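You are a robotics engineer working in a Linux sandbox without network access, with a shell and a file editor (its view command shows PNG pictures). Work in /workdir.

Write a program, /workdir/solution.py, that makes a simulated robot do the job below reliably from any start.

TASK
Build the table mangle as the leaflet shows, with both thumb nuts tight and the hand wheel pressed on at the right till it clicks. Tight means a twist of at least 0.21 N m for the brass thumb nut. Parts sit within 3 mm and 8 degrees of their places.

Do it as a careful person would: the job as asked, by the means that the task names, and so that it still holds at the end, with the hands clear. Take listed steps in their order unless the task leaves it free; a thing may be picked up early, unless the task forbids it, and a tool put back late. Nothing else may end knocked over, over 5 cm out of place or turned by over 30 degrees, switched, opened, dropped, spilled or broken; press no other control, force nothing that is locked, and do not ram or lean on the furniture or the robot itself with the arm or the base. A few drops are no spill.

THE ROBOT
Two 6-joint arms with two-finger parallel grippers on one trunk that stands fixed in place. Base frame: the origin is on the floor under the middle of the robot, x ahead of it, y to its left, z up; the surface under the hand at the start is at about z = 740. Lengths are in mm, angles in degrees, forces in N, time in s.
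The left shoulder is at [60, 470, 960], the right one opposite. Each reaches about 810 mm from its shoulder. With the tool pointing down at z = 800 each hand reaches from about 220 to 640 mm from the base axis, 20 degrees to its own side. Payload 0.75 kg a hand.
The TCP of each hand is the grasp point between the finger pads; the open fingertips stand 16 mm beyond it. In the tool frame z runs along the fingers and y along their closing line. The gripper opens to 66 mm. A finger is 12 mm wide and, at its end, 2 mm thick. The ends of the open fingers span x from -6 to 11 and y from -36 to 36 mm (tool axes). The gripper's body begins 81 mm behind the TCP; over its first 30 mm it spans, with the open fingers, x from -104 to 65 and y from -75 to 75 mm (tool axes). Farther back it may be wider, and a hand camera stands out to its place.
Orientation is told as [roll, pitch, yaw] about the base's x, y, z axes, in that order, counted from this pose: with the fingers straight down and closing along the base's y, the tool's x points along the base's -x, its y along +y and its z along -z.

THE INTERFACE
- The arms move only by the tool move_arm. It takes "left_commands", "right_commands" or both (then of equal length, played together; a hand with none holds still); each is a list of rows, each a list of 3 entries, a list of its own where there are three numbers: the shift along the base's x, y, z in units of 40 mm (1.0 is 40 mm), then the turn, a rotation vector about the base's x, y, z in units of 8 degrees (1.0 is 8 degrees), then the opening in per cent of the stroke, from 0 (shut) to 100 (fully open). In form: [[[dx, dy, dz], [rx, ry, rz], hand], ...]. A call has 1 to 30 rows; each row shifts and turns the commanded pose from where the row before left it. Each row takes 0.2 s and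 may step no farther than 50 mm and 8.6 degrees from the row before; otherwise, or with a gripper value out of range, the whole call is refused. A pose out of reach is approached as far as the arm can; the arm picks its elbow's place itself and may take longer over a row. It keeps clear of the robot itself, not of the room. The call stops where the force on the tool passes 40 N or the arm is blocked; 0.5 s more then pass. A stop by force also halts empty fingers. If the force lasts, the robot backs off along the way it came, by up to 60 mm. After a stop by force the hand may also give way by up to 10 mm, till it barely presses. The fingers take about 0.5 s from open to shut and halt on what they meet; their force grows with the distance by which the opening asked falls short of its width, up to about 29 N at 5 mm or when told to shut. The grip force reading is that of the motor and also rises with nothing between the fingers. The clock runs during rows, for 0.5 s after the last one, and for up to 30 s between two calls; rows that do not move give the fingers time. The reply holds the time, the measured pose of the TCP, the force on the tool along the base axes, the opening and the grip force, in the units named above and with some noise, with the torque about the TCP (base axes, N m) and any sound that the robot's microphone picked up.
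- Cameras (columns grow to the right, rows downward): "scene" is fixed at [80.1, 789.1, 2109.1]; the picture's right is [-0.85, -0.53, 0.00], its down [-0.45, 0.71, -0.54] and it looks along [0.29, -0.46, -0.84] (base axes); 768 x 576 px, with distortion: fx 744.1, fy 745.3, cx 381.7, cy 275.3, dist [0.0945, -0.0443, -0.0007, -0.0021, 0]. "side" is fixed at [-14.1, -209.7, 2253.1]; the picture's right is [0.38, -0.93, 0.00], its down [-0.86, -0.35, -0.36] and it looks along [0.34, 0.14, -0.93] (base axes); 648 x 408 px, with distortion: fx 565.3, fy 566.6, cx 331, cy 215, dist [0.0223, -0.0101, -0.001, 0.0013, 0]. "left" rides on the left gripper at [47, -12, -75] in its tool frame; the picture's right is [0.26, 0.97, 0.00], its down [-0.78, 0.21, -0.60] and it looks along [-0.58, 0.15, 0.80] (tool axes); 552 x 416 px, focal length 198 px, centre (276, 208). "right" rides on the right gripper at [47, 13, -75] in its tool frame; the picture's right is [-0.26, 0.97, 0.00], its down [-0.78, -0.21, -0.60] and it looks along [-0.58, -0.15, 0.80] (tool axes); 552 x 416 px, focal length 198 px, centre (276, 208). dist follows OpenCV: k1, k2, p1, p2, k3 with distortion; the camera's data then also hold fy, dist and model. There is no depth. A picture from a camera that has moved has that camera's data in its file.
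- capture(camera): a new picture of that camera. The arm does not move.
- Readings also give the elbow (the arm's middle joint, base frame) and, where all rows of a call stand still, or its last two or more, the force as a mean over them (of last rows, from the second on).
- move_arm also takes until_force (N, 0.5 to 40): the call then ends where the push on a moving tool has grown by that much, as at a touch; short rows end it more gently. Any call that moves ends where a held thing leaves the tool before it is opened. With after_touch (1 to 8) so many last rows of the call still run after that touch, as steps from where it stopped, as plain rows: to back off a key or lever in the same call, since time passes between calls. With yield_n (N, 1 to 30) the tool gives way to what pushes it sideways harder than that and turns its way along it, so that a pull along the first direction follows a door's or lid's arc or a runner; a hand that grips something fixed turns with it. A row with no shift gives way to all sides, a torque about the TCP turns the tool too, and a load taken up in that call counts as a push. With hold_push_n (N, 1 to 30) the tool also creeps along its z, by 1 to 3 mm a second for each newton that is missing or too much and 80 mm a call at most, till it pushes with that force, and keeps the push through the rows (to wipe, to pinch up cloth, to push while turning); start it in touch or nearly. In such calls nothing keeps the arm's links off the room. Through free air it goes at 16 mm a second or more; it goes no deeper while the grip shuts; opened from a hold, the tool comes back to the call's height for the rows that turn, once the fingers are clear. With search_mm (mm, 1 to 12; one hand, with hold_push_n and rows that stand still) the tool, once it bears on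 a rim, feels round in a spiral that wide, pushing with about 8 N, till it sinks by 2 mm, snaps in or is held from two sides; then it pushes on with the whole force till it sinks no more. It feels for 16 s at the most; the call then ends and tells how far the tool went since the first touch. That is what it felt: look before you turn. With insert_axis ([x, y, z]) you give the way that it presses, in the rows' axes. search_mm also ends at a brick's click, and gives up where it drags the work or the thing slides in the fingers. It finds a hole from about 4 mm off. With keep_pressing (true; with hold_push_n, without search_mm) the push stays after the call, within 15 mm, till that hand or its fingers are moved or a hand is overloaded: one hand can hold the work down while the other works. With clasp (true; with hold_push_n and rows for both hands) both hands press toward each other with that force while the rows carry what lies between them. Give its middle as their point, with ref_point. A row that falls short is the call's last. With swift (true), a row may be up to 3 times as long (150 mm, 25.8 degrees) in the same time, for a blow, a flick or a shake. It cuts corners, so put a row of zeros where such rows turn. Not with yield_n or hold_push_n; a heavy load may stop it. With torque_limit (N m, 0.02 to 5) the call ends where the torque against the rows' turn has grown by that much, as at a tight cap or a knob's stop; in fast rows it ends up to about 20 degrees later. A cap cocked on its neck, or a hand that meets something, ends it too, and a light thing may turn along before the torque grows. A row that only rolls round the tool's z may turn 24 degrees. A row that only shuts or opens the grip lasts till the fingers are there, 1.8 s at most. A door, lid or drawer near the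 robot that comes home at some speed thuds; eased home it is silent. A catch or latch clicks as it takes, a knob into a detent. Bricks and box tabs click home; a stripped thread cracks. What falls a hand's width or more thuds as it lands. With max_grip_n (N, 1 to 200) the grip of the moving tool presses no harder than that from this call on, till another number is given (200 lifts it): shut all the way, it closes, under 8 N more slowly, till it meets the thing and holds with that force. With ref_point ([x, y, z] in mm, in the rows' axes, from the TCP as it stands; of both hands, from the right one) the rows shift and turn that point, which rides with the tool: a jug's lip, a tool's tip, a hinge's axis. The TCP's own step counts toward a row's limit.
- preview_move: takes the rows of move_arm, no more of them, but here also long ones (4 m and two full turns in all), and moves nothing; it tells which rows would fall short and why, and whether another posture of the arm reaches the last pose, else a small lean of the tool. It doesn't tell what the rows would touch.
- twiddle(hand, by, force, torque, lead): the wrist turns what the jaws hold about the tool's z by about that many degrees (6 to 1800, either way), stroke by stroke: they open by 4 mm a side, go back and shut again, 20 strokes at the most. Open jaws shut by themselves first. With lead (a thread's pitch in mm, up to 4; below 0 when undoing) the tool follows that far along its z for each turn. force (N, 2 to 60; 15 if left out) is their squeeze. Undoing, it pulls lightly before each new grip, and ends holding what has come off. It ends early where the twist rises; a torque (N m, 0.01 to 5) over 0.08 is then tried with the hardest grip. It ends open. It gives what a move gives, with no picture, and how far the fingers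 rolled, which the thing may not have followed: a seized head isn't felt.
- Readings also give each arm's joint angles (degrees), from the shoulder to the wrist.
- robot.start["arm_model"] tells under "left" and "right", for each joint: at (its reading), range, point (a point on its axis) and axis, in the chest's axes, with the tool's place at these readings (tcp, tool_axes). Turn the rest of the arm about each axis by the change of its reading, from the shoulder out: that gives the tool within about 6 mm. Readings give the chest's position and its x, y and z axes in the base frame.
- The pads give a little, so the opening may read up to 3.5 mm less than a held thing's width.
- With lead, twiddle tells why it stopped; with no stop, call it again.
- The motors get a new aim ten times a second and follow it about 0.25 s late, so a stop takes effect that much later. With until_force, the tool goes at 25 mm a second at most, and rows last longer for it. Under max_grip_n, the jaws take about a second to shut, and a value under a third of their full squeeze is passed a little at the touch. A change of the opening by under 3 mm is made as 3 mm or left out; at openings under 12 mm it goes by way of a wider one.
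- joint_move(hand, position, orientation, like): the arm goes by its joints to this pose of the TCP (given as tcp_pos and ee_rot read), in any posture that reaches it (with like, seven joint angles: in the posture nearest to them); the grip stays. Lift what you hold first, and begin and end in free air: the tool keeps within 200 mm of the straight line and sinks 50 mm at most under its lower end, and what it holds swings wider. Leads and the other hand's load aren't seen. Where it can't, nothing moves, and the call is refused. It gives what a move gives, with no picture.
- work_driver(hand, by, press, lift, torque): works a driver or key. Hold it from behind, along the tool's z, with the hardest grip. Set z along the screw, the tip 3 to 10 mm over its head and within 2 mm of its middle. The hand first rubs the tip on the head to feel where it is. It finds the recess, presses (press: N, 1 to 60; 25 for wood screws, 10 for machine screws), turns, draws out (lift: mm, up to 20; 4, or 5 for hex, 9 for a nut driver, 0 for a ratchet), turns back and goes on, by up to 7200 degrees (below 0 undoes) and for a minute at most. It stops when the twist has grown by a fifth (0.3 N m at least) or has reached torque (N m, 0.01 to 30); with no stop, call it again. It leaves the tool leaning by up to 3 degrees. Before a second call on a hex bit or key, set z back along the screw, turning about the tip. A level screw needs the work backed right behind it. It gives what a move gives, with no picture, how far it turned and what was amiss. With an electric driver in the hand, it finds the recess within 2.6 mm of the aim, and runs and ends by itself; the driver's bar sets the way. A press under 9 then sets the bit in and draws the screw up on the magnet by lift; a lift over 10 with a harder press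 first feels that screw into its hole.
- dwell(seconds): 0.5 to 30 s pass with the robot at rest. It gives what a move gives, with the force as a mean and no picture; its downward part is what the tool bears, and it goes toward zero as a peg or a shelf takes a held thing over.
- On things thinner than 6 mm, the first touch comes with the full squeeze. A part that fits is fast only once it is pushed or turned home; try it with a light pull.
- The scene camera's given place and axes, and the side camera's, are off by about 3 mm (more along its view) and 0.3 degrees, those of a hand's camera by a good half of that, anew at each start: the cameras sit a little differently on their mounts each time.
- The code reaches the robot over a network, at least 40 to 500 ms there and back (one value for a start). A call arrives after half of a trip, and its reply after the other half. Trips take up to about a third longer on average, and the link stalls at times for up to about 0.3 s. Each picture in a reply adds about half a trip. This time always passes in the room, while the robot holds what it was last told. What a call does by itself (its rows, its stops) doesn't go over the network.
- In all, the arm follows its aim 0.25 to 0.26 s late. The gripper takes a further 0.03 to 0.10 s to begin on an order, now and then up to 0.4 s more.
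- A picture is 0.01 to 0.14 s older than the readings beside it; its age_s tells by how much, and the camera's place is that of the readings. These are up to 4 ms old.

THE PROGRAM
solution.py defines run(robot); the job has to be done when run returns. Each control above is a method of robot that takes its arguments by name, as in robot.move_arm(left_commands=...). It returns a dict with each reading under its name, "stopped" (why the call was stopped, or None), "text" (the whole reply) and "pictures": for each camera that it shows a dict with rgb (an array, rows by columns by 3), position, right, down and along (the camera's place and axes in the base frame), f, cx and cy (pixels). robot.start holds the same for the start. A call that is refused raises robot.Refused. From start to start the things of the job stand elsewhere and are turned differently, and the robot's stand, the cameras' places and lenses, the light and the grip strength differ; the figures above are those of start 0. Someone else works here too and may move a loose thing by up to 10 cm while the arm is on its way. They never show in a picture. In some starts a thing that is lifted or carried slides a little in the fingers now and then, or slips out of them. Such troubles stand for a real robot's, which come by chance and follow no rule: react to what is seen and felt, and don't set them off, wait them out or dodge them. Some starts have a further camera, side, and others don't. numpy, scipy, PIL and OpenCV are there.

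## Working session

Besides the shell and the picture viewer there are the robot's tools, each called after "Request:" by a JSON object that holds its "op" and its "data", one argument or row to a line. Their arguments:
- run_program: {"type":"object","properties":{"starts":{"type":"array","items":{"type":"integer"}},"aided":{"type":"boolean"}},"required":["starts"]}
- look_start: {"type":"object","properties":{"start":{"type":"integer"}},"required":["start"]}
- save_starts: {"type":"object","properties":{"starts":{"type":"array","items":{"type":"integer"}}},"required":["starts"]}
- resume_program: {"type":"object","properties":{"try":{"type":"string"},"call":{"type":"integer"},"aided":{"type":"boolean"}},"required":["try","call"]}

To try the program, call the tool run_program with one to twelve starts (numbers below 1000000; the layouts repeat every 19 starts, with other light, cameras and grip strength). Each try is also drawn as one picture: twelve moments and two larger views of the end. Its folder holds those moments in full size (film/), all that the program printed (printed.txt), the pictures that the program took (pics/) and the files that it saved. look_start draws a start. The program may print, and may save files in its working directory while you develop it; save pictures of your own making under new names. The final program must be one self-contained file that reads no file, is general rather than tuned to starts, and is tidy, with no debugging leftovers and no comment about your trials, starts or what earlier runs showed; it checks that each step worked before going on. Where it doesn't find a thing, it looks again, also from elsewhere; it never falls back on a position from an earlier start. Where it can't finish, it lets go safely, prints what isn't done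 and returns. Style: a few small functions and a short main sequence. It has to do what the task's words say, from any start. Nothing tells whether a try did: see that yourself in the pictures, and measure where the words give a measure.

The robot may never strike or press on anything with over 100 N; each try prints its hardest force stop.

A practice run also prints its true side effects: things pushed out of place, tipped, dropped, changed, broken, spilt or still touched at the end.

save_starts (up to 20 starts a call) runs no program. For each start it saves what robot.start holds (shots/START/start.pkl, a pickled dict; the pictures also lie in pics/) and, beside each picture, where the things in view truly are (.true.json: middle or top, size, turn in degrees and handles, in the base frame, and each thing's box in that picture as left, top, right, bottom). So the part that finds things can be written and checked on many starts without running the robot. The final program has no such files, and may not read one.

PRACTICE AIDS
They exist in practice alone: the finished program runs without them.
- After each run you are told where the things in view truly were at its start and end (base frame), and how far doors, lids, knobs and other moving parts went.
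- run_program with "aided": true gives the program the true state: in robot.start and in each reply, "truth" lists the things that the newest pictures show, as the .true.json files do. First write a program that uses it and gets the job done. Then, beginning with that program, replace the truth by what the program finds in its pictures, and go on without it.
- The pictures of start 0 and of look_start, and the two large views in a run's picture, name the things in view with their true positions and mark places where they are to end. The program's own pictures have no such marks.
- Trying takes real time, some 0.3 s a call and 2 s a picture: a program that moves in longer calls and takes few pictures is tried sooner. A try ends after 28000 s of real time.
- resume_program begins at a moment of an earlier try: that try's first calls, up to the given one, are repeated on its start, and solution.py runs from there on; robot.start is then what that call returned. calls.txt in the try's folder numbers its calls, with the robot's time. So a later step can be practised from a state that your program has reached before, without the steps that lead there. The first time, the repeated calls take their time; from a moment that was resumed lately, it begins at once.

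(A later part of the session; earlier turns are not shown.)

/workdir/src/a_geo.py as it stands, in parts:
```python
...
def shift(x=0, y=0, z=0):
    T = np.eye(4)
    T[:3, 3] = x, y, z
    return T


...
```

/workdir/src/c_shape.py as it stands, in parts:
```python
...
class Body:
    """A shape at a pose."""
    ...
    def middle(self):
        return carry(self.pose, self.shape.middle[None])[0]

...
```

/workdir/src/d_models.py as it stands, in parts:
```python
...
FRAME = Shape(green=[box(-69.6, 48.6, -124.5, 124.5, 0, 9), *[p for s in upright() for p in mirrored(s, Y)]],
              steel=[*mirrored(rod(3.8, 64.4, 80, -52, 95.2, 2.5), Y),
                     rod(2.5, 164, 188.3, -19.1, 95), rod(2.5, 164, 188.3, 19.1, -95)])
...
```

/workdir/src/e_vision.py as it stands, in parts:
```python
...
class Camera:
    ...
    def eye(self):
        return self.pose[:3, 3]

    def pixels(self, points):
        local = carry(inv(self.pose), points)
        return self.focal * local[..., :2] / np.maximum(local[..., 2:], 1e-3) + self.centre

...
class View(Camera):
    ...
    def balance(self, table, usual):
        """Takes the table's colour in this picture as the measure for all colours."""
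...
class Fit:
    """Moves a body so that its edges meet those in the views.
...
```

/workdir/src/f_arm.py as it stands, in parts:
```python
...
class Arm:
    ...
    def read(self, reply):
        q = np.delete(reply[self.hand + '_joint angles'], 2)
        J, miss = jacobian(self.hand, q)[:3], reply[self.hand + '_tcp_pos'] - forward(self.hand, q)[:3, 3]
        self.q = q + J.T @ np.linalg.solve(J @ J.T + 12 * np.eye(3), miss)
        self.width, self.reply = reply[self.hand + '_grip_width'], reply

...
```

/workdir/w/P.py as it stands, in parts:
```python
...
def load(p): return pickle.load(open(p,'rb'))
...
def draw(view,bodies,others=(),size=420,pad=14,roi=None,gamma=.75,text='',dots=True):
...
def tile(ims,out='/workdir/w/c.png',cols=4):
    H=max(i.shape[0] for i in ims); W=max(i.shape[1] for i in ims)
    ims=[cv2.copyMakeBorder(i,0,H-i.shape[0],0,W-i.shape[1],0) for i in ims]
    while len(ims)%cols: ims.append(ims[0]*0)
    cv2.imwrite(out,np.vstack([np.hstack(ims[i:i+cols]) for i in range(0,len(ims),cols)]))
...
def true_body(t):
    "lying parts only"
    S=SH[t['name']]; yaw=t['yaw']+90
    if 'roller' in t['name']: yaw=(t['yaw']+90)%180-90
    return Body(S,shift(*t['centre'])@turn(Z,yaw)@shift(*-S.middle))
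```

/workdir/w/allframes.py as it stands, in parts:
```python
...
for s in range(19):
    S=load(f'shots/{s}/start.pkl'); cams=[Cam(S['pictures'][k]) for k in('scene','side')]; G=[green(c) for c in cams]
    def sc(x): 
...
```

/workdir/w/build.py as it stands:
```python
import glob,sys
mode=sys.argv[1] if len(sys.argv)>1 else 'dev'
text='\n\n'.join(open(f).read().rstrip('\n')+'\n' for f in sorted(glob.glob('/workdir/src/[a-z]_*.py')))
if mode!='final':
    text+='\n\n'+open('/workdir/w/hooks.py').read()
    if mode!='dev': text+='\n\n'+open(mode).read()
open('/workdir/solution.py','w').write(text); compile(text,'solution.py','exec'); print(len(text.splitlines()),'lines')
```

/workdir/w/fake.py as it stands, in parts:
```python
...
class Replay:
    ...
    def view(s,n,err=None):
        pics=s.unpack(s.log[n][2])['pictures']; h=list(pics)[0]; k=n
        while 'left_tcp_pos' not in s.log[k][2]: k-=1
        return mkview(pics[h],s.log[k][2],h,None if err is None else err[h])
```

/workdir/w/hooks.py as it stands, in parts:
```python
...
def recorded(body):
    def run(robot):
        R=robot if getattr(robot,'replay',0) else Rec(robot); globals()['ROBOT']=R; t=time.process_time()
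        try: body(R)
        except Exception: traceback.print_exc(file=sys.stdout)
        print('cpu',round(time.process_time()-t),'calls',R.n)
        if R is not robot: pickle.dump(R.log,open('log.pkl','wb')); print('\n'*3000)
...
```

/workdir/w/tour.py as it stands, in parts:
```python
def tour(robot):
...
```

```bash
cd /workdir; cat src/g_cell.py; cat w/P.py; cat w/fake.py
```

```text
# ---------------------------------------------------------------- the work cell

PARKED = np.array([0, -10, 75, 0, 100, 0.0])
ERROR_DOUBT = np.array([1, 1, 1, 2.5, 2.5, 2.5, 1.5, 1.5, 1.5, 0.15, 0.15, 0.15])
SIGHT_DOUBT = np.array([0.5, 0.5, 0.5, 0.15, 0.15, 0.15])


class Cell:
    """Both arms and what is known of the things around them."""

    def __init__(self, robot):
        self.robot, self.random = robot, np.random.default_rng(0)
        self.arms = {hand: Arm(robot, hand) for hand in SIDE}
        self.frame, self.table, self.leaflet, self.rest = Body(FRAME), Body(TABLE), Body(LEAFLET), Body(REST)
        self.parts, self.sightings, self.unseen = [], [], []

    def other(self, arm):
        return self.arms['left' if arm.hand == 'right' else 'right']

    def things(self, *without):
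        """The bodies on the table whose place is known."""
        for arm in self.arms.values():
            if arm.load:
                arm.load.pose = arm.tool() @ arm.load.in_tool
        bodies = [self.frame, self.leaflet, self.rest, *self.parts]
        return [body for body in bodies if body.pose is not None and body not in without]

    def screens(self, arm, *without):
        """The bodies that may hide something from the arm's camera."""
        return self.things(*without) + self.other(arm).bodies()

    def room(self, arm, q, width=None, far=25):
        """Least distance of the arm and its load from all else, for each row of joint angles."""
        pieces = arm.pieces(q, arm.width if width is None else width)
        fixed = self.things(arm.load) + [self.table, PLATFORM] + self.unseen
        others = self.other(arm).bodies()
        least = [gaps(shape, poses, fixed, spacing, far) for shape, poses, spacing in pieces]
        least += [gaps(shape, poses, others, 25, far + 15) - 15 for shape, poses, _ in pieces]
        if arm.load:
            carried = arm.tool(q) @ arm.load.in_tool
            least.append(gaps(arm.load.shape, carried, fixed + others, 5, far))
            least.append(gaps(arm.load.shape, inv(pieces[1][1]) @ carried, [Body(FORE_LINK, np.eye(4))], 12, far))
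        return np.min(least, axis=0)

    def leg(self, arm, a, b, margin, end_margins):
        """Corners of a free way from joint angles a to b, or None. The wrist flips on its own."""
        corners = [b]
        if a[4] * b[4] < 0:
            flat, tilt = a + (b - a) * a[4] / (a[4] - b[4]), np.eye(6)[4] * 10 * np.sign(a[4])
            corners = [flat + tilt, flat - tilt, b]
        reach = [800, 800, 500, 250, 250, 120]
        q = np.vstack([np.linspace(u, v, int(norm(np.radians(v - u) * reach) / 14) + 2)
                       for u, v in zip([a, *corners], corners)])
        rise = 3.0 * np.arange(len(q))
        need = np.minimum(margin, np.minimum(end_margins[0] + rise, end_margins[1] + rise[::-1]))
        free = all((self.room(arm, q[k::4], far=margin + 1) > need[k::4]).all() for k in range(min(4, len(q))))
        return corners if free else None

    def travel(self, arm, goal, margin=18):
        """Takes the arm to the joint angles on a way that is free."""
        ends = np.minimum(self.room(arm, np.array([arm.q, goal])) - 1.5, margin)
        way, outs, ins = self.leg(arm, arm.q, goal, margin, ends), [], []
        for k in range(60):
            if way:
                return arm.sweep(way, 0.7 if arm.load else 1.0)
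            a, b = (self.raised(q, k) for q in (arm.q, goal))
            first, last = self.leg(arm, arm.q, a, margin, (ends[0], margin)), self.leg(arm, b, goal, margin, (margin, ends[1]))
            outs += [first] if first else []
            ins += [(b, last)] if last else []
            if outs and ins and (first or last):
                middle = self.leg(arm, outs[-1][-1], ins[-1][0], margin, (margin, margin))
                way = middle and outs[-1] + middle + ins[-1][1]
        raise Trouble(f'no free way for the {arm.hand} arm')

    def raised(self, q, k):
        """Joint angles above and behind q; farther off and more random as k grows."""
        lift = 6 + 3 * min(k, 8)
        q = q + [0, -lift, 0.3 * lift, 0, 0, 0] + self.random.normal(size=6) * min(max(k - 2, 0), 15)
        q[4] = np.clip(q[4], -95, 115) if abs(q[4]) > 12 else np.copysign(12, q[4])
        return np.clip(q, [-100, -55, 20, -165, -95, -165], [100, 68, 150, 165, 115, 165])

    def park(self, arm):
        if abs(arm.q - PARKED).max() > 8:
            self.travel(arm, PARKED)

    def viewpoints(self, arm, target, distances, count=1500, steepest=85, flattest=25):
        """Joint angles at which the camera looks at the target point from about those distances."""
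        u = self.random.uniform
        aim = turn(Z, u(0, 360, count)) @ turn(Y, 90 + u(flattest, steepest, count))
        aim[:, :3, 3] = target - aim[:, :3, 2] * u(*distances, (count, 1))
        cameras = aim @ turn(Z, u(0, 360, count)) @ turn(X, u(-25, -5, count))
        q = arm.joints(cameras @ inv(arm.camera_in_tool()), 1)
        return q[leeway(q) > 4]

    def go_look(self, arm, points, distances, cost=None, margin=25, without=(), **limits):
        """Moves the camera to where it sees most of the points, and takes a picture."""
        q = self.viewpoints(arm, points.mean(0), distances, **limits)
        costs = cost(q) if cost else norm((q - arm.q) * [1.5, 1.5, 1, 0.7, 0.7, 0.5], axis=1) / 400
        order = np.argsort(costs)[:120]
        order = order[self.room(arm, q[order], far=margin + 1) > margin][:25]
        if not len(order):
            raise Trouble(f'no place for the {arm.hand} camera to look from')
        screens = self.screens(arm, *without)
        best = min(order, key=lambda i: costs[i] - Camera(arm, arm.tool(q[i])).shows(points, screens).mean())
        self.travel(arm, q[best], min(margin, 30))
        return self.look(arm)

    def look(self, arm, picture=None):
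        view = View(arm, picture or self.robot.capture(camera=arm.hand)['pictures'][arm.hand])
        tone = view.balance(shift(590, 0, 740) if self.table.pose is None else self.table.pose, arm.table_tone)
        arm.table_tone = tone
        return view

    def register(self, view, doubt=2 * SIGHT_DOUBT, reaches=(3, 2, 2)):
        """Corrects the view's pose by the frame's edges in it."""
        screens = self.screens(self.arms[view.hand], self.frame)
        fit = Fit(self.frame, [view], screens, doubt, reaches, pivot=view.pose)
        view.pose = self.frame.pose @ inv(fit.pose) @ view.pose
        return fit

    def calibrate(self):
        """Finds the arms' errors and the frame's pose that best explain all sightings of the frame."""
        def misses(x):
            frame = shift(*x[:3]) @ turn(Z, x[3])
            errors = dict(zip(self.arms, x[4:].reshape(2, 12)))
            out = [root @ step_between(np.eye(4), seen @ inv(frame) @ view.pose_with(errors[view.hand]))
                   for view, seen, root in self.sightings]
            return np.concatenate([*out, [(x[2] - 740) / 3], x[4:] / np.tile(ERROR_DOUBT, 2)])

        pose = self.frame.pose
        x = np.r_[pose[:3, 3], step_between(np.eye(4), pose)[5], np.ravel([a.errors for a in self.arms.values()])]
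        x = least_squares(misses, x, loss='soft_l1', f_scale=2, max_nfev=6, x_scale='jac').x
        self.frame.pose = shift(*x[:3]) @ turn(Z, x[3])
        self.table.pose = self.frame.pose
        for arm, errors in zip(self.arms.values(), x[4:].reshape(2, 12)):
            arm.errors = errors

    def sight_frame(self, view, rough):
        """Adds a picture of the frame to the calibration, if the frame's edges fit it well."""
        reaches = (24, 24, 16, 12, 8, 6, 4, 3, 2, 2) if rough else (10, 6, 4, 3, 2, 2)
        fit = self.register(view, np.array([15, 15, 15, 4, 4, 4]) / (1 if rough else 3), reaches)
        if fit.score > 0.55 and fit.met > 80:
            root = np.linalg.cholesky(inv(inv(fit.weight) + np.diag(SIGHT_DOUBT ** 2))).T
            self.sightings.append((view, inv(view.pose) @ self.frame.pose, root))
            self.calibrate()
        return fit

    def spot_frame(self, views):
        """First guess of the frame's pose: where its shape covers the most green."""
        places = np.array(list(itertools.product(range(450, 760, 10), range(-150, 300, 10), [740])))
        points = FRAME.skin(25)
        ring = carry(shift(-10), box(-90, 90, -155, 155, 0, 0))
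        ring = np.vstack([np.linspace(ring[a], ring[b], 12) for a, b in ((0, 2), (2, 6), (6, 4), (4, 0))])
        green = sum(sign * sample(view.share('green'), view.pixels(places[:, None] + cloud)).mean(1)
                    for view in views for sign, cloud in ((1, points), (-1, ring)))
        self.frame.pose = self.table.pose = shift(*places[green.argmax()])
        return green.max() / len(views)

    def survey_frame(self, arm, count):
        """Looks at the frame in postures that differ as much as they can."""
        views, been = [], [arm.q]
        for k in range(count):
            def sameness(q):
                spread = norm((q[:, None] - np.array(been)) * [2, 1.5, 1, 0.8, 1, 0.5], axis=2)
                return -np.minimum(spread.min(1), 110) / 150 + spread[:, -1] / 800
            known = sum(view.hand == arm.hand for view, _, _ in self.sightings)
            points = carry(self.frame.pose, FRAME.skin(25))
            views.append(self.go_look(arm, points, (230, 330) if known < 2 else (180, 300), sameness,
                                      margin=60 if known < 2 else 35, without=[self.frame]))
            self.sight_frame(views[-1], known < 3)
            been.append(arm.q)
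        return views

    def overview(self, arm, y):
        """A picture of the table around y, from high above its near edge."""
        points = np.array(list(itertools.product(range(380, 760, 60), range(y - 150, y + 151, 50), [760])))

        def slant(q):
            eye = (arm.tool(q) @ arm.camera_in_tool())[:, :3, 3]
            return norm(eye[:, :2] - [420, y], axis=1) / 600 + norm(q - arm.q, axis=1) / 1200
        return self.go_look(arm, points, (370, 450), slant, flattest=50)

    def find_frame(self):
        """Finds the frame and learns from it how far the arms' readings are off."""
        self.table.pose = shift(590, 0, 740)
        self.unseen = [Body(Shape(any=[box(330, 900, -600, 700, 700, 950), box(720, 999, -600, 700, 700, 1050)]), np.eye(4))]
        left, right = self.arms.values()
        for arm in (left, right):
            arm.feel_friction()
        self.park(right)
        views = []
        for y in (100, 0, 200, 300):
            views.append(self.overview(left, y))
            self.spot_frame(views)
            self.sight_frame(views[-1], True)
            if self.sightings:
                break
        else:
            raise Trouble('the frame was not found')
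        self.unseen = [Body(Shape(any=[box(-260, 300, -600, 600, 0, 50), box(170, 400, -600, 50, 0, 290)]), self.frame.pose)]
        views += self.survey_frame(left, 8)
        self.park(left)
        views += self.survey_frame(right, 8)
        return views
"dev helpers on top of the production modules"
import glob,pickle,json,time,sys,os,types
for f in sorted(glob.glob('/workdir/src/[a-z]_*.py')): exec(compile(open(f).read(),f,'exec'))
np.set_printoptions(precision=2,suppress=True,linewidth=200)
def load(p): return pickle.load(open(p,'rb'))
CAL2={'left':np.array([.44,.11,-.03,.39,-1.43,1.1,-.4,-.68,2.12,0,0,0]),'right':np.array([.13,.46,-.39,-1.88,1.25,3.38,-.1,.83,-2.99,-.1,.19,.16])}
def mkview(pic,r,h,err=None):
    arm=Arm(types.SimpleNamespace(start={**r,'pictures':{h:pic}}),h)
    if err is not None: arm.errors=err
    return View(arm,pic)
def old(k,run='005'):
    o=load(f'/workdir/runs/{run}_start2/{k}.pkl'); return mkview(o['pic'],o['r'],o['hand'],CAL2[o['hand']])
def draw(view,bodies,others=(),size=420,pad=14,roi=None,gamma=.75,text='',dots=True):
    U=[outline(view,b,[o for o in others if o is not b],0)[1] for b in bodies]; A=np.vstack(U)
    if roi is None and len(A)==0: roi=(0,0,552,416)
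    if roi is None:
        c=(A.min(0)+A.max(0))/2; w=(A.max(0)-A.min(0)).max()/2+pad; roi=(*np.maximum(c-w,0).astype(int),*(c+w).astype(int))
    x0,y0,x1,y1=roi; im=(255*(np.float32(view.rgb[y0:y1,x0:x1,::-1])/255)**gamma).astype(np.uint8); s=size/max(im.shape[:2])
    im=cv2.resize(im,None,fx=s,fy=s,interpolation=cv2.INTER_CUBIC)
    for u in A if dots else []: cv2.circle(im,tuple(int(v) for v in np.round(((u-[x0,y0]+.5)*s-.5)*16)),int(min(18,6+3*s)),(255,0,255),-1,cv2.LINE_AA,4)
    im=cv2.rotate(im,cv2.ROTATE_180); cv2.putText(im,text,(4,14),0,.5,(0,255,255),1); return im
def tile(ims,out='/workdir/w/c.png',cols=4):
    H=max(i.shape[0] for i in ims); W=max(i.shape[1] for i in ims)
    ims=[cv2.copyMakeBorder(i,0,H-i.shape[0],0,W-i.shape[1],0) for i in ims]
    while len(ims)%cols: ims.append(ims[0]*0)
    cv2.imwrite(out,np.vstack([np.hstack(ims[i:i+cols]) for i in range(0,len(ims),cols)]))
def xyz(T): return np.r_[T[:3,3],Rotation.from_matrix(T[:3,:3]).as_euler('xyz',degrees=True)]
SH={'drip pan':PAN,'wooden bearing':BEARING,'pressure block':BLOCK,'rubber buffer':BUFFER,'grey roller':GREY_ROLLER,'cream roller':CREAM_ROLLER,'top bar':BAR,'feed board':BOARD,'brass thumb nut':NUT,'hand wheel':WHEEL}
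def true_body(t):
    "lying parts only"
    S=SH[t['name']]; yaw=t['yaw']+90
    if 'roller' in t['name']: yaw=(t['yaw']+90)%180-90
    return Body(S,shift(*t['centre'])@turn(Z,yaw)@shift(*-S.middle))
"kinematic stand-in to catch crashes before a run"
exec(open('/workdir/w/P.py').read())
class Replay:
    replay=1; Refused=type('Refused',(Exception,),{})
        s.log=load(path); s.n=0; s.t=0; s.start=s.unpack(s.log[0][2]); s.truth=s.start.get('truth')
    def unpack(s,r):
        r=dict(r)
        if r.get('pictures'): r['pictures']={k:{**p,'rgb':cv2.imdecode(p['rgb'],1)} for k,p in r['pictures'].items()}
        return r
    def __getattr__(s,name):
        def call(**kw):
            s.n+=1
            if s.n>=len(s.log): raise SystemExit('log ended')
            nm,k,r=s.log[s.n]
            if nm!=name or set(k)!=set(kw): raise SystemExit(f'diverged at {s.n}: {nm} {list(k)} / {name} {list(kw)}')
            s.t=r.get('t',s.t); return s.unpack(r)
        return call
    def view(s,n,err=None):
        pics=s.unpack(s.log[n][2])['pictures']; h=list(pics)[0]; k=n
        while 'left_tcp_pos' not in s.log[k][2]: k-=1
        return mkview(pics[h],s.log[k][2],h,None if err is None else err[h])
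```

```bash
cd /workdir; sed -i "s/getattr(robot,'replay',0)/type(robot).__name__=='Replay'/" w/hooks.py; sed -i "s/R=robot if type(robot).__name__=='Replay' else/R=robot if type(robot).__name__=='Replay' else/" w/hooks.py; grep -n Replay w/hooks.py; python w/build.py w/tour.py
```

```text
20:        R=robot if type(robot).__name__=='Replay' else Rec(robot); globals()['ROBOT']=R; t=time.process_time()
873 lines
```

Request:
{"op": "run_program", "data": {
  "starts": [2],
  "aided": true
}}

```text
start 2: the program ran to its end; ended at 295 s after 121 calls; force stops 0; side effects: none; picture: runs/013_start2/film.png
truly, at the start (base frame, mm): drip pan middle [432.0, -233.0, 752.0], turned -96.0 degrees; wooden bearing middle [454.0, 224.0, 753.0], turned -104.0 degrees; pressure block middle [362.0, 75.0, 754.0], turned -111.0 degrees; rubber buffer middle [465.0, -19.0, 752.0], turned -100.0 degrees; wooden bearing middle [424.0, 84.0, 753.0], turned -110.0 degrees; pressure block middle [376.0, 20.0, 754.0], turned -120.0 degrees; rubber buffer middle [407.0, -96.0, 752.0], turned -81.0 degrees; grey roller middle [688.0, 433.0, 768.0], turned 163.0 degrees; cream roller middle [612.0, 472.0, 768.0], turned -17.0 degrees; top bar middle [505.0, 404.0, 753.0], turned -85.0 degrees; feed board middle [386.0, 424.0, 746.0], turned -99.0 degrees; brass thumb nut middle [539.0, -129.0, 748.0], turned -105.0 degrees; brass thumb nut middle [543.0, -191.0, 748.0], turned -85.0 degrees; hand wheel middle [631.0, -172.0, 757.0], turned -84.0 degrees
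truly, at the end (base frame, mm): drip pan middle [432.0, -233.0, 752.0], turned -96.0 degrees; wooden bearing middle [454.0, 224.0, 753.0], turned -104.0 degrees; pressure block middle [362.0, 75.0, 754.0], turned -111.0 degrees; rubber buffer middle [465.0, -19.0, 752.0], turned -100.0 degrees; wooden bearing middle [424.0, 84.0, 753.0], turned -110.0 degrees; pressure block middle [376.0, 20.0, 754.0], turned -120.0 degrees; rubber buffer middle [407.0, -96.0, 752.0], turned -81.0 degrees; grey roller middle [688.0, 433.0, 768.0], turned 163.0 degrees; cream roller middle [612.0, 472.0, 768.0], turned -17.0 degrees; top bar middle [505.0, 404.0, 753.0], turned -85.0 degrees; feed board middle [386.0, 424.0, 746.0], turned -99.0 degrees; brass thumb nut middle [539.0, -129.0, 748.0], turned -105.0 degrees; brass thumb nut middle [543.0, -191.0, 748.0], turned -85.0 degrees; hand wheel middle [631.0, -172.0, 757.0], turned -84.0 degrees
```

```bash
cd /workdir; grep -v '^$' runs/013_start2/printed.txt; ls runs/013_start2
```

```text
[15 21s] sight left [36.8 18.6 67.3  5.8 73.1 89.2] [-12.7  -7.5   1.7  -0.8   0.3   1.6] 0.8 885 [586.  105.1 740.6   0.    0.   -0.6] [-0.2 -0.1 -0.2  0.3 -0.6  0.4  0.2  0.   0.3  0.  -0.  -0. ]
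[17 28s] sight left [  12.    34.5   60.9   24.1   76.  -118.3] [ 7.7  4.6  0.9  0.3 -0.1  0.1] 0.83 791 [591.5 102.6 741.8   0.    0.   -0.5] [-0.3 -0.1 -0.1  0.3 -0.8  0.5  1.  -0.6  0.1  0.   0.  -0. ]
[20 36s] sight left [ 17.9  18.3 120.4 105.   35.5 -52.4] [-4.  -1.5  3.5  0.3 -0.5  0.1] 0.7 746 [594.1  99.8 741.7   0.    0.   -0.1] [-0.1 -0.   0.2  0.4 -1.3  0.9  0.1 -0.3 -0.2 -0.  -0.1 -0.1]
[23 44s] sight left [ 41.   16.5 103.3 -36.4  24.6 -87.9] [ 0.2 -0.3 -0.7  0.1 -0.3 -0.1] 0.78 726 [594.6  98.7 741.9   0.    0.   -0.1] [ 0.   0.1 -0.1  0.4 -1.4  1.1 -0.  -0.2 -0.  -0.1 -0.  -0. ]
[25 48s] sight left [ 66.5  59.   43.9 -60.8  95.   -4.2] [-1.4 -0.2 -0.3  0.   0.1  0.1] 0.78 767 [594.2  98.9 742.2   0.    0.   -0.1] [-0.  -0.   0.1  0.4 -1.4  1.1  0.1 -0.2  0.1 -0.1 -0.1 -0.1]
[27 53s] sight left [  39.2   10.8  129.2 -158.3   28.7   -5.5] [ 0.1 -0.1 -0.6 -0.2 -0.1 -0. ] 0.78 729 [594.1  98.9 742.6   0.    0.   -0.1] [ 0.  -0.   0.   0.4 -1.3  1.1  0.1 -0.1  0.1 -0.  -0.1 -0. ]
[30 63s] sight left [ 47.8  18.2 109.5 -66.6  14.4 154.4] [-0.  -0.2 -0.5 -0.2  0.1  0. ] 0.82 789 [594.2  99.  742.7   0.    0.   -0. ] [ 0.  -0.   0.   0.4 -1.3  1.1  0.  -0.1  0.2 -0.  -0.1 -0. ]
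[32 69s] sight left [  9.1  18.6 107.4  73.   43.2 146.8] [ 0.8  0.6 -0.2  0.1 -0.1 -0.1] 0.81 736 [594.1  99.1 743.    0.    0.   -0. ] [ 0.  -0.   0.   0.3 -1.3  1.2 -0.1 -0.1  0.1 -0.  -0.  -0. ]
[35 78s] sight left [ 10.4  59.6  15.3  48.6 106.   47.6] [ 0.3 -1.6 -0.5 -0.1 -0.1 -0.2] 0.82 733 [593.8  99.2 743.2   0.    0.    0. ] [ 0.  -0.  -0.   0.3 -1.3  1.2 -0.1  0.3 -0.2 -0.  -0.  -0. ]
[38 85s] sight right [ 37.9  39.5  50.   18.   63.  -45.4] [ 0.6 -1.3  1.4 -1.7  1.4 -1.4] 0.76 814 [593.8  99.3 743.2   0.    0.    0. ] [-0.3  0.1  0.2 -0.3  0.2  1.5 -0.6  0.1 -0.8  0.  -0.1  0. ]
[40 89s] sight right [ 54.5  20.6 102.9 -76.2  17.3  13. ] [ 3.  -3.9 -2.8  0.5  0.6  0.5] 0.74 808 [591.8  96.5 743.1   0.    0.   -0.3] [ 0.1 -0.3  0.2 -1.6  1.   3.  -0.1  0.6 -0.4  0.   0.   0. ]
[42 96s] sight right [ 61.7  58.1  36.  -33.9  49.3 142. ] [ 1.7  2.5  1.5  0.4 -0.4 -0.2] 0.76 799 [592.   96.4 743.    0.    0.   -0.3] [ 0.2 -0.2  0.  -1.8  1.1  3.2 -0.5 -0.2 -1.2 -0.   0.1  0.1]
[44 103s] sight right [ 34.3  34.4  93.4 132.2  27.8  47.5] [-1.4  1.  -0.7  0.2  0.1 -0. ] 0.71 723 [591.6  96.  742.9   0.    0.   -0.3] [ 0.2 -0.1 -0.1 -1.8  1.1  3.2 -0.1 -0.  -1.8 -0.1  0.1  0.1]
[48 119s] sight right [  72.2   53.8   54.   -73.3   60.3 -115.3] [ 0.7 -0.   0.3  0.  -0.1 -0.2] 0.74 739 [591.7  96.1 743.    0.    0.   -0.3] [ 0.2 -0.  -0.1 -1.8  1.2  3.3 -0.1  0.1 -2.  -0.1  0.1  0.1]
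[52 135s] sight right [ 22.3  57.9  48.   70.9  62.1 128.4] [-1.2 -0.4 -0.2  0.   0.1 -0.2] 0.71 642 [591.8  96.  742.7   0.    0.   -0.3] [ 0.2  0.1 -0.2 -1.9  1.2  3.3  0.1  0.3 -2.4 -0.1  0.1  0.1]
[54 142s] sight right [48.2 35.2 74.6 18.8 20.2 81.3] [ 0.2 -0.1  0.5  0.1 -0.1 -0. ] 0.75 754 [591.7  96.  742.8   0.    0.   -0.3] [ 0.2  0.1 -0.2 -1.9  1.2  3.3  0.1  0.3 -2.3 -0.1  0.1  0.1]
[57 156s] sight right [  55.1   38.3   92.5 -137.9   19.8 -130.6] [-1.5 -0.6  0.1 -0.  -0.  -0.1] 0.75 694 [591.6  95.9 742.8   0.    0.   -0.3] [ 0.2  0.1 -0.2 -1.9  1.2  3.3  0.2  0.5 -2.4 -0.1  0.1  0.1]
[57 156s] [array([1.7, 8.5, 2.9, 1.7, 2.6, 0.9]), array([0.9, 8.6, 3.5, 2.8, 2.1, 2. ])]
[93 226s] pressure block no place for the left camera to look from
[108 264s] brass thumb nut no place for the right camera to look from
cpu 11 calls 121
calls.txt
film
film.png
log.pkl
pics
printed.txt
solution.py
tour.pkl
```

View /workdir/runs/013_start2/film.png

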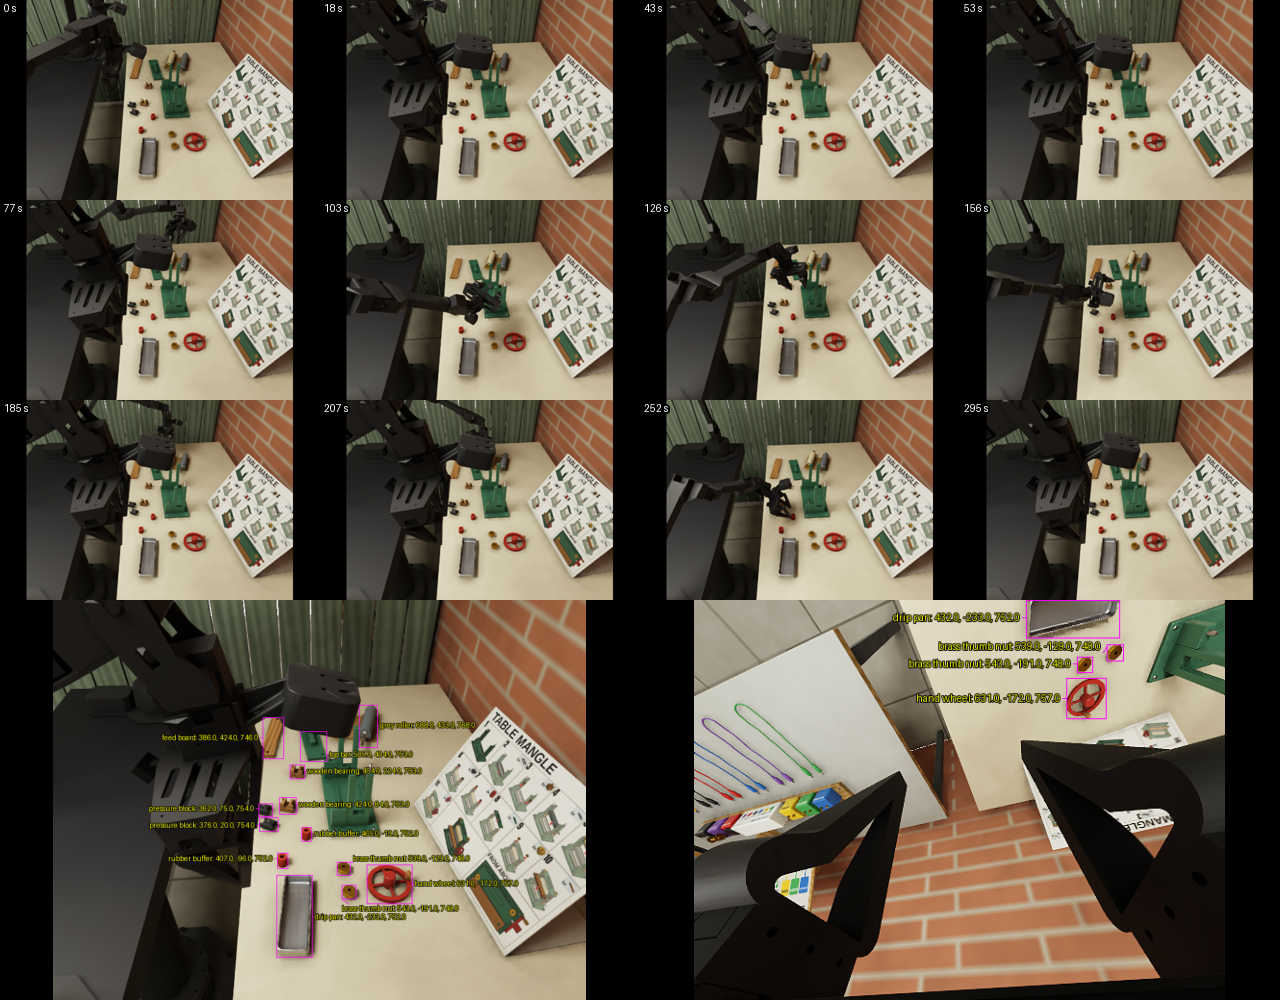

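```bash
cd /workdir; cat > w/t1.py <<'EOF'
exec(open('/workdir/w/fake.py').read())
run=sys.argv[1]
R=Replay(f'runs/{run}/log.pkl'); T=load(f'runs/{run}/tour.pkl')
print(T['truth'][0])
bodies=[true_body(t) for t in T['truth']]; fr=Body(FRAME,T['frame'])
ims=[]
for tag,n in T['tags']:
    if tag in('frame','over'): continue
    v=R.view(n,T['errors']); v.balance(T['frame'],None)
    c=[b for t,b in zip(T['truth'],bodies) if t['name']==tag]
    b=min(c,key=lambda b:norm(v.pixels(b.middle()[None])[0]-[276,150])+norm(b.middle()-v.eye()))
    f=Fit(b,[v],[fr]+[o for o in bodies if o is not b],np.array([8,8,8,1,1,3]),(12,8,6,4,3,2,2),pivot=shift(*b.middle()))
    print(tag,n,v.hand,v.q,f.step,round(f.score,2))
    ims.append(draw(v,[f.body],size=300,text=f'{tag} {n}'))
tile(ims,cols=6)
EOF
python w/t1.py 013_start2
```

```text
{'name': 'drip pan', 'centre': [432.0, -233.0, 752.0], 'size': [168.0, 58.0, 24.0], 'yaw': -96.0, 'tilt': 0, 'foot_top_z': [740.0, 764.0]}
cream roller 69 left [-9.01 40.37 66.49 17.6  78.01  6.  ] [ 4.39 -4.96  0.09  0.15 -0.15 -0.68] 0.62
cream roller 71 left [ 15.55  54.14  52.49 -27.22  82.73  95.5 ] [ 5.3  -2.16  1.95 -1.07  0.41 -0.61] 0.5
grey roller 73 left [ 7.01 51.07 46.54 -3.   67.56 99.6 ] [  3.66  -7.38 -10.79   0.87  -0.25  -0.84] 0.5
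grey roller 75 left [-15.22  44.9   65.82  40.89  60.32 129.1 ] [ 3.63 -5.    3.24 -0.33  0.1  -0.85] 0.6
feed board 77 left [  2.73  38.08  82.04  13.81  86.74 112.  ] [-0.72  5.69 -6.49 -0.01  1.58 -0.28] 0.75
feed board 79 left [ 37.79  33.78 101.92 -28.7   75.02 121.6 ] [ 4.12 -1.62 -0.59  0.48  0.25 -0.81] 0.87
top bar 81 left [ 37.86  41.87  92.11 -45.91  68.93 135.6 ] [10.19  1.62 -4.98  1.01  0.99  1.45] 0.44
top bar 83 left [  9.18  34.79  80.74   1.89  66.84 134.3 ] [ 1.18  1.58 -7.4   0.04  0.69  0.04] 0.58
wooden bearing 85 left [ 18.58  38.42  87.31  26.19  66.04 129.5 ] [ 1.45 -4.08 -2.81  0.3  -0.37 -0.81] 0.71
wooden bearing 87 left [ 41.67  26.82 111.02 -42.    36.24 132.5 ] [ 3.35 -2.84 -1.37  0.4  -0.66 -0.29] 0.71
wooden bearing 89 left [ 55.83  34.17  98.36 -43.68  39.23 142.3 ] [ 2.59 -2.24 -2.45  0.19 -0.44 -0.23] 0.7
wooden bearing 91 left [ 31.72  39.66  89.42  40.8   51.83 108.6 ] [ 0.6  -3.29 -2.52  0.54 -0.05 -0.26] 0.76
pressure block 93 left [46.41 39.5  83.97 16.4  57.05 88.4 ] [ 2.71 -1.56  0.67  1.04 -0.2  -0.34] 0.75
pressure block 96 right [48.83 53.7  59.15 23.6  62.95 -8.4 ] [ 2.66  1.57 -4.89  0.37 -0.44  0.01] 0.59
pressure block 98 right [ 57.61  63.36  35.72  -2.    83.35 116.1 ] [ 0.83 -4.48 -0.79 -1.24  0.26 -0.3 ] 0.58
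rubber buffer 100 right [ 48.81  61.54  38.6   -3.1   79.54 141.9 ] [ 0.35 -4.37 -0.8   0.05 -0.19 -0.17] 0.75
rubber buffer 102 right [ 61.27  52.55  68.22 -48.    52.84  88.6 ] [ 1.09 -4.08  0.07  0.07  0.14 -0.03] 0.82
rubber buffer 104 right [ 68.12  48.17  84.04 -58.69  66.84  96.2 ] [ 0.93 -3.87 -0.32  0.23  0.23  1.46] 0.87
rubber buffer 106 right [ 45.37  46.39  69.44   0.99  70.54 103.1 ] [ 0.07 -4.24 -1.1  -0.11 -0.13  0.07] 0.82
brass thumb nut 108 right [ 31.51  47.08  69.62   7.9   51.32 105.4 ] [ 0.67 -4.14 -4.18  0.26 -0.19  0.  ] 0.68
hand wheel 110 right [ 19.5   57.85  50.72  22.3   59.55 117.2 ] [-0.42 -5.14  1.05 -0.3   0.25  0.35] 0.51
hand wheel 112 right [ 40.22  52.4   74.63 -69.89  39.41  92.  ] [-0.9  -4.89  1.24 -0.05 -0.05  0.26] 0.54
brass thumb nut 114 right [ 39.57  37.26  96.42 -57.9   29.63  89.7 ] [ 1.83 -4.63 -1.58  0.54 -0.62 -0.47] 0.59
brass thumb nut 116 right [ 22.18  48.81  67.12  21.59  60.51 116.9 ] [-1.38 -4.51 -3.16 -0.17 -0.14  0.07] 0.69
drip pan 118 right [ 26.85  37.32  85.15  16.91  61.93 117.8 ] [-6.16 -4.76 -6.41 -1.24  0.7   0.01] 0.51
drip pan 120 right [  1.96  47.54  79.3   49.89  79.83 133.8 ] [-4.78 -0.39 -3.26 -0.13  0.14 -0.51] 0.71
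```

View /workdir/w/c.png

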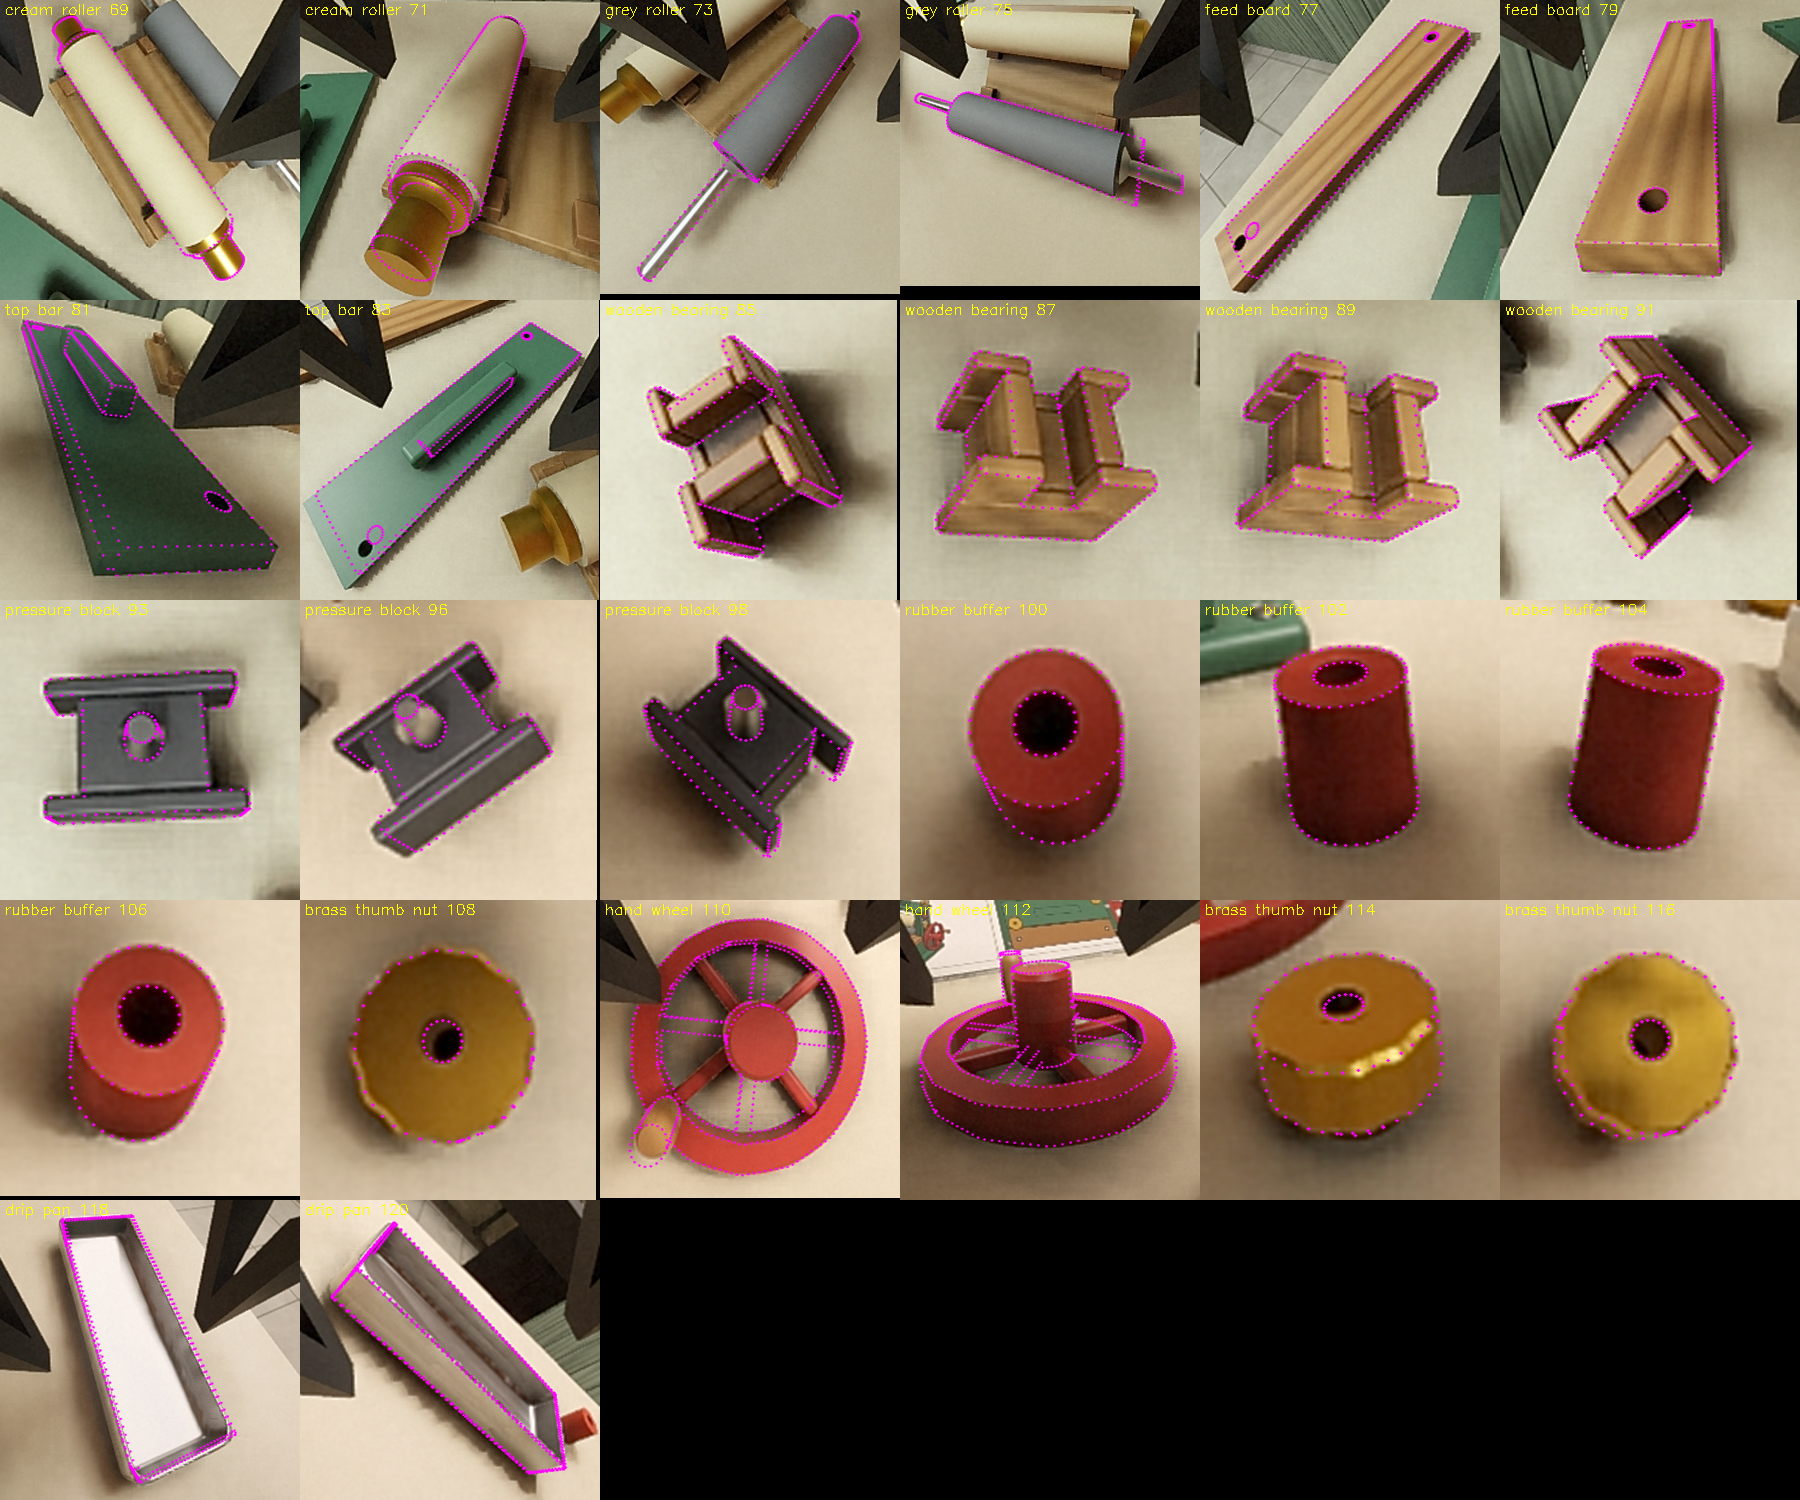

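```bash
cd /workdir; python - <<'EOF'
import json,glob
for s in range(19):
    fs=glob.glob(f'shots/{s}/**/*.true.json',recursive=True)
    names={}
    for f in fs:
        d=json.load(open(f))
        for t in (d if isinstance(d,list) else d.get('things',[])):
            if not any(k in t['name'] for k in('pan','bearing','block','buffer','nut','bar','board','wheel')): names[t['name']]=(t.get('centre'),t.get('yaw'),t.get('size'))
    print(s,names)
EOF
```

```text
0 {'grey roller': ([734.0, 416.0, 768.0], 153.0, [40.0, 40.0, 252.0]), 'cream roller': ([665.0, 467.0, 768.0], -27.0, [40.0, 40.0, 206.0])}
1 {'grey roller': ([694.0, 465.0, 768.0], -152.0, [40.0, 40.0, 252.0]), 'cream roller': ([612.0, 438.0, 768.0], 28.0, [40.0, 40.0, 206.0])}
2 {'grey roller': ([688.0, 433.0, 768.0], 163.0, [40.0, 40.0, 252.0]), 'cream roller': ([612.0, 472.0, 768.0], -17.0, [40.0, 40.0, 206.0])}
3 {'grey roller': ([672.0, 431.0, 768.0], -166.0, [40.0, 40.0, 252.0]), 'cream roller': ([586.0, 424.0, 768.0], 14.0, [40.0, 40.0, 206.0])}
4 {'grey roller': ([727.0, 426.0, 768.0], 174.0, [40.0, 40.0, 252.0]), 'cream roller': ([644.0, 449.0, 768.0], -6.0, [40.0, 40.0, 206.0])}
5 {'grey roller': ([706.0, 375.0, 768.0], -172.0, [40.0, 40.0, 252.0]), 'cream roller': ([620.0, 378.0, 768.0], 8.0, [40.0, 40.0, 206.0])}
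6 {'grey roller': ([775.0, 299.0, 768.0], -152.0, [40.0, 40.0, 252.0]), 'cream roller': ([694.0, 271.0, 768.0], 28.0, [40.0, 40.0, 206.0])}
7 {'grey roller': ([782.0, 300.0, 768.0], 159.0, [40.0, 40.0, 252.0]), 'cream roller': ([708.0, 343.0, 768.0], -21.0, [40.0, 40.0, 206.0])}
8 {'grey roller': ([672.0, 455.0, 768.0], -163.0, [40.0, 40.0, 252.0]), 'cream roller': ([587.0, 444.0, 768.0], 17.0, [40.0, 40.0, 206.0])}
9 {'grey roller': ([680.0, 407.0, 768.0], -161.0, [40.0, 40.0, 252.0]), 'cream roller': ([595.0, 393.0, 768.0], 19.0, [40.0, 40.0, 206.0])}
10 {'grey roller': ([649.0, 373.0, 768.0], 177.0, [40.0, 40.0, 252.0]), 'cream roller': ([565.0, 391.0, 768.0], -3.0, [40.0, 40.0, 206.0])}
11 {'grey roller': ([698.0, 359.0, 768.0], 159.0, [40.0, 40.0, 252.0]), 'cream roller': ([624.0, 402.0, 768.0], -21.0, [40.0, 40.0, 206.0])}
12 {'grey roller': ([710.0, 393.0, 768.0], 146.0, [40.0, 40.0, 252.0]), 'cream roller': ([647.0, 452.0, 768.0], -34.0, [40.0, 40.0, 206.0])}
13 {'grey roller': ([679.0, 392.0, 768.0], -168.0, [40.0, 40.0, 252.0]), 'cream roller': ([593.0, 388.0, 768.0], 12.0, [40.0, 40.0, 206.0])}
14 {'grey roller': ([759.0, 393.0, 768.0], 170.0, [40.0, 40.0, 252.0]), 'cream roller': ([678.0, 422.0, 768.0], -10.0, [40.0, 40.0, 206.0])}
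15 {'grey roller': ([740.0, 360.0, 768.0], 150.0, [40.0, 40.0, 252.0]), 'cream roller': ([673.0, 414.0, 768.0], -30.0, [40.0, 40.0, 206.0])}
16 {'grey roller': ([756.0, 435.0, 768.0], -163.0, [40.0, 40.0, 252.0]), 'cream roller': ([671.0, 424.0, 768.0], 17.0, [40.0, 40.0, 206.0])}
17 {'grey roller': ([676.0, 410.0, 768.0], -168.0, [40.0, 40.0, 252.0]), 'cream roller': ([590.0, 406.0, 768.0], 12.0, [40.0, 40.0, 206.0])}
18 {'grey roller': ([719.0, 390.0, 768.0], 172.0, [40.0, 40.0, 252.0]), 'cream roller': ([637.0, 415.0, 768.0], -8.0, [40.0, 40.0, 206.0])}
```

```bash
cd /workdir; python - <<'EOF'
exec(open('w/P.py').read())
ims=[]
for s in range(19):
    st=load(f'shots/{s}/start.pkl'); p=st['pictures']; k='side' if 'side' in p else 'scene'; p=p[k]
    # rectify to table plane
    g=np.stack(np.meshgrid(np.linspace(750,-650,350),np.linspace(1150,250,225)),-1); P=np.dstack([g[...,1],g[...,0],740+0*g[...,0]])
    L=(P-p['position'])@np.array([p['right'],p['down'],p['along']]).T
    uv=np.float32(L[...,:2]/L[...,2:]*p['f']+[p['cx'],p['cy']])
    im=cv2.remap(p['rgb'][...,::-1].copy(),uv,None,cv2.INTER_LINEAR); cv2.putText(im,f'{s} {k}',(4,14),0,.5,(0,255,255),1); ims.append(im)
tile(ims,cols=5)
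EOF
```

```text
(no output)
```

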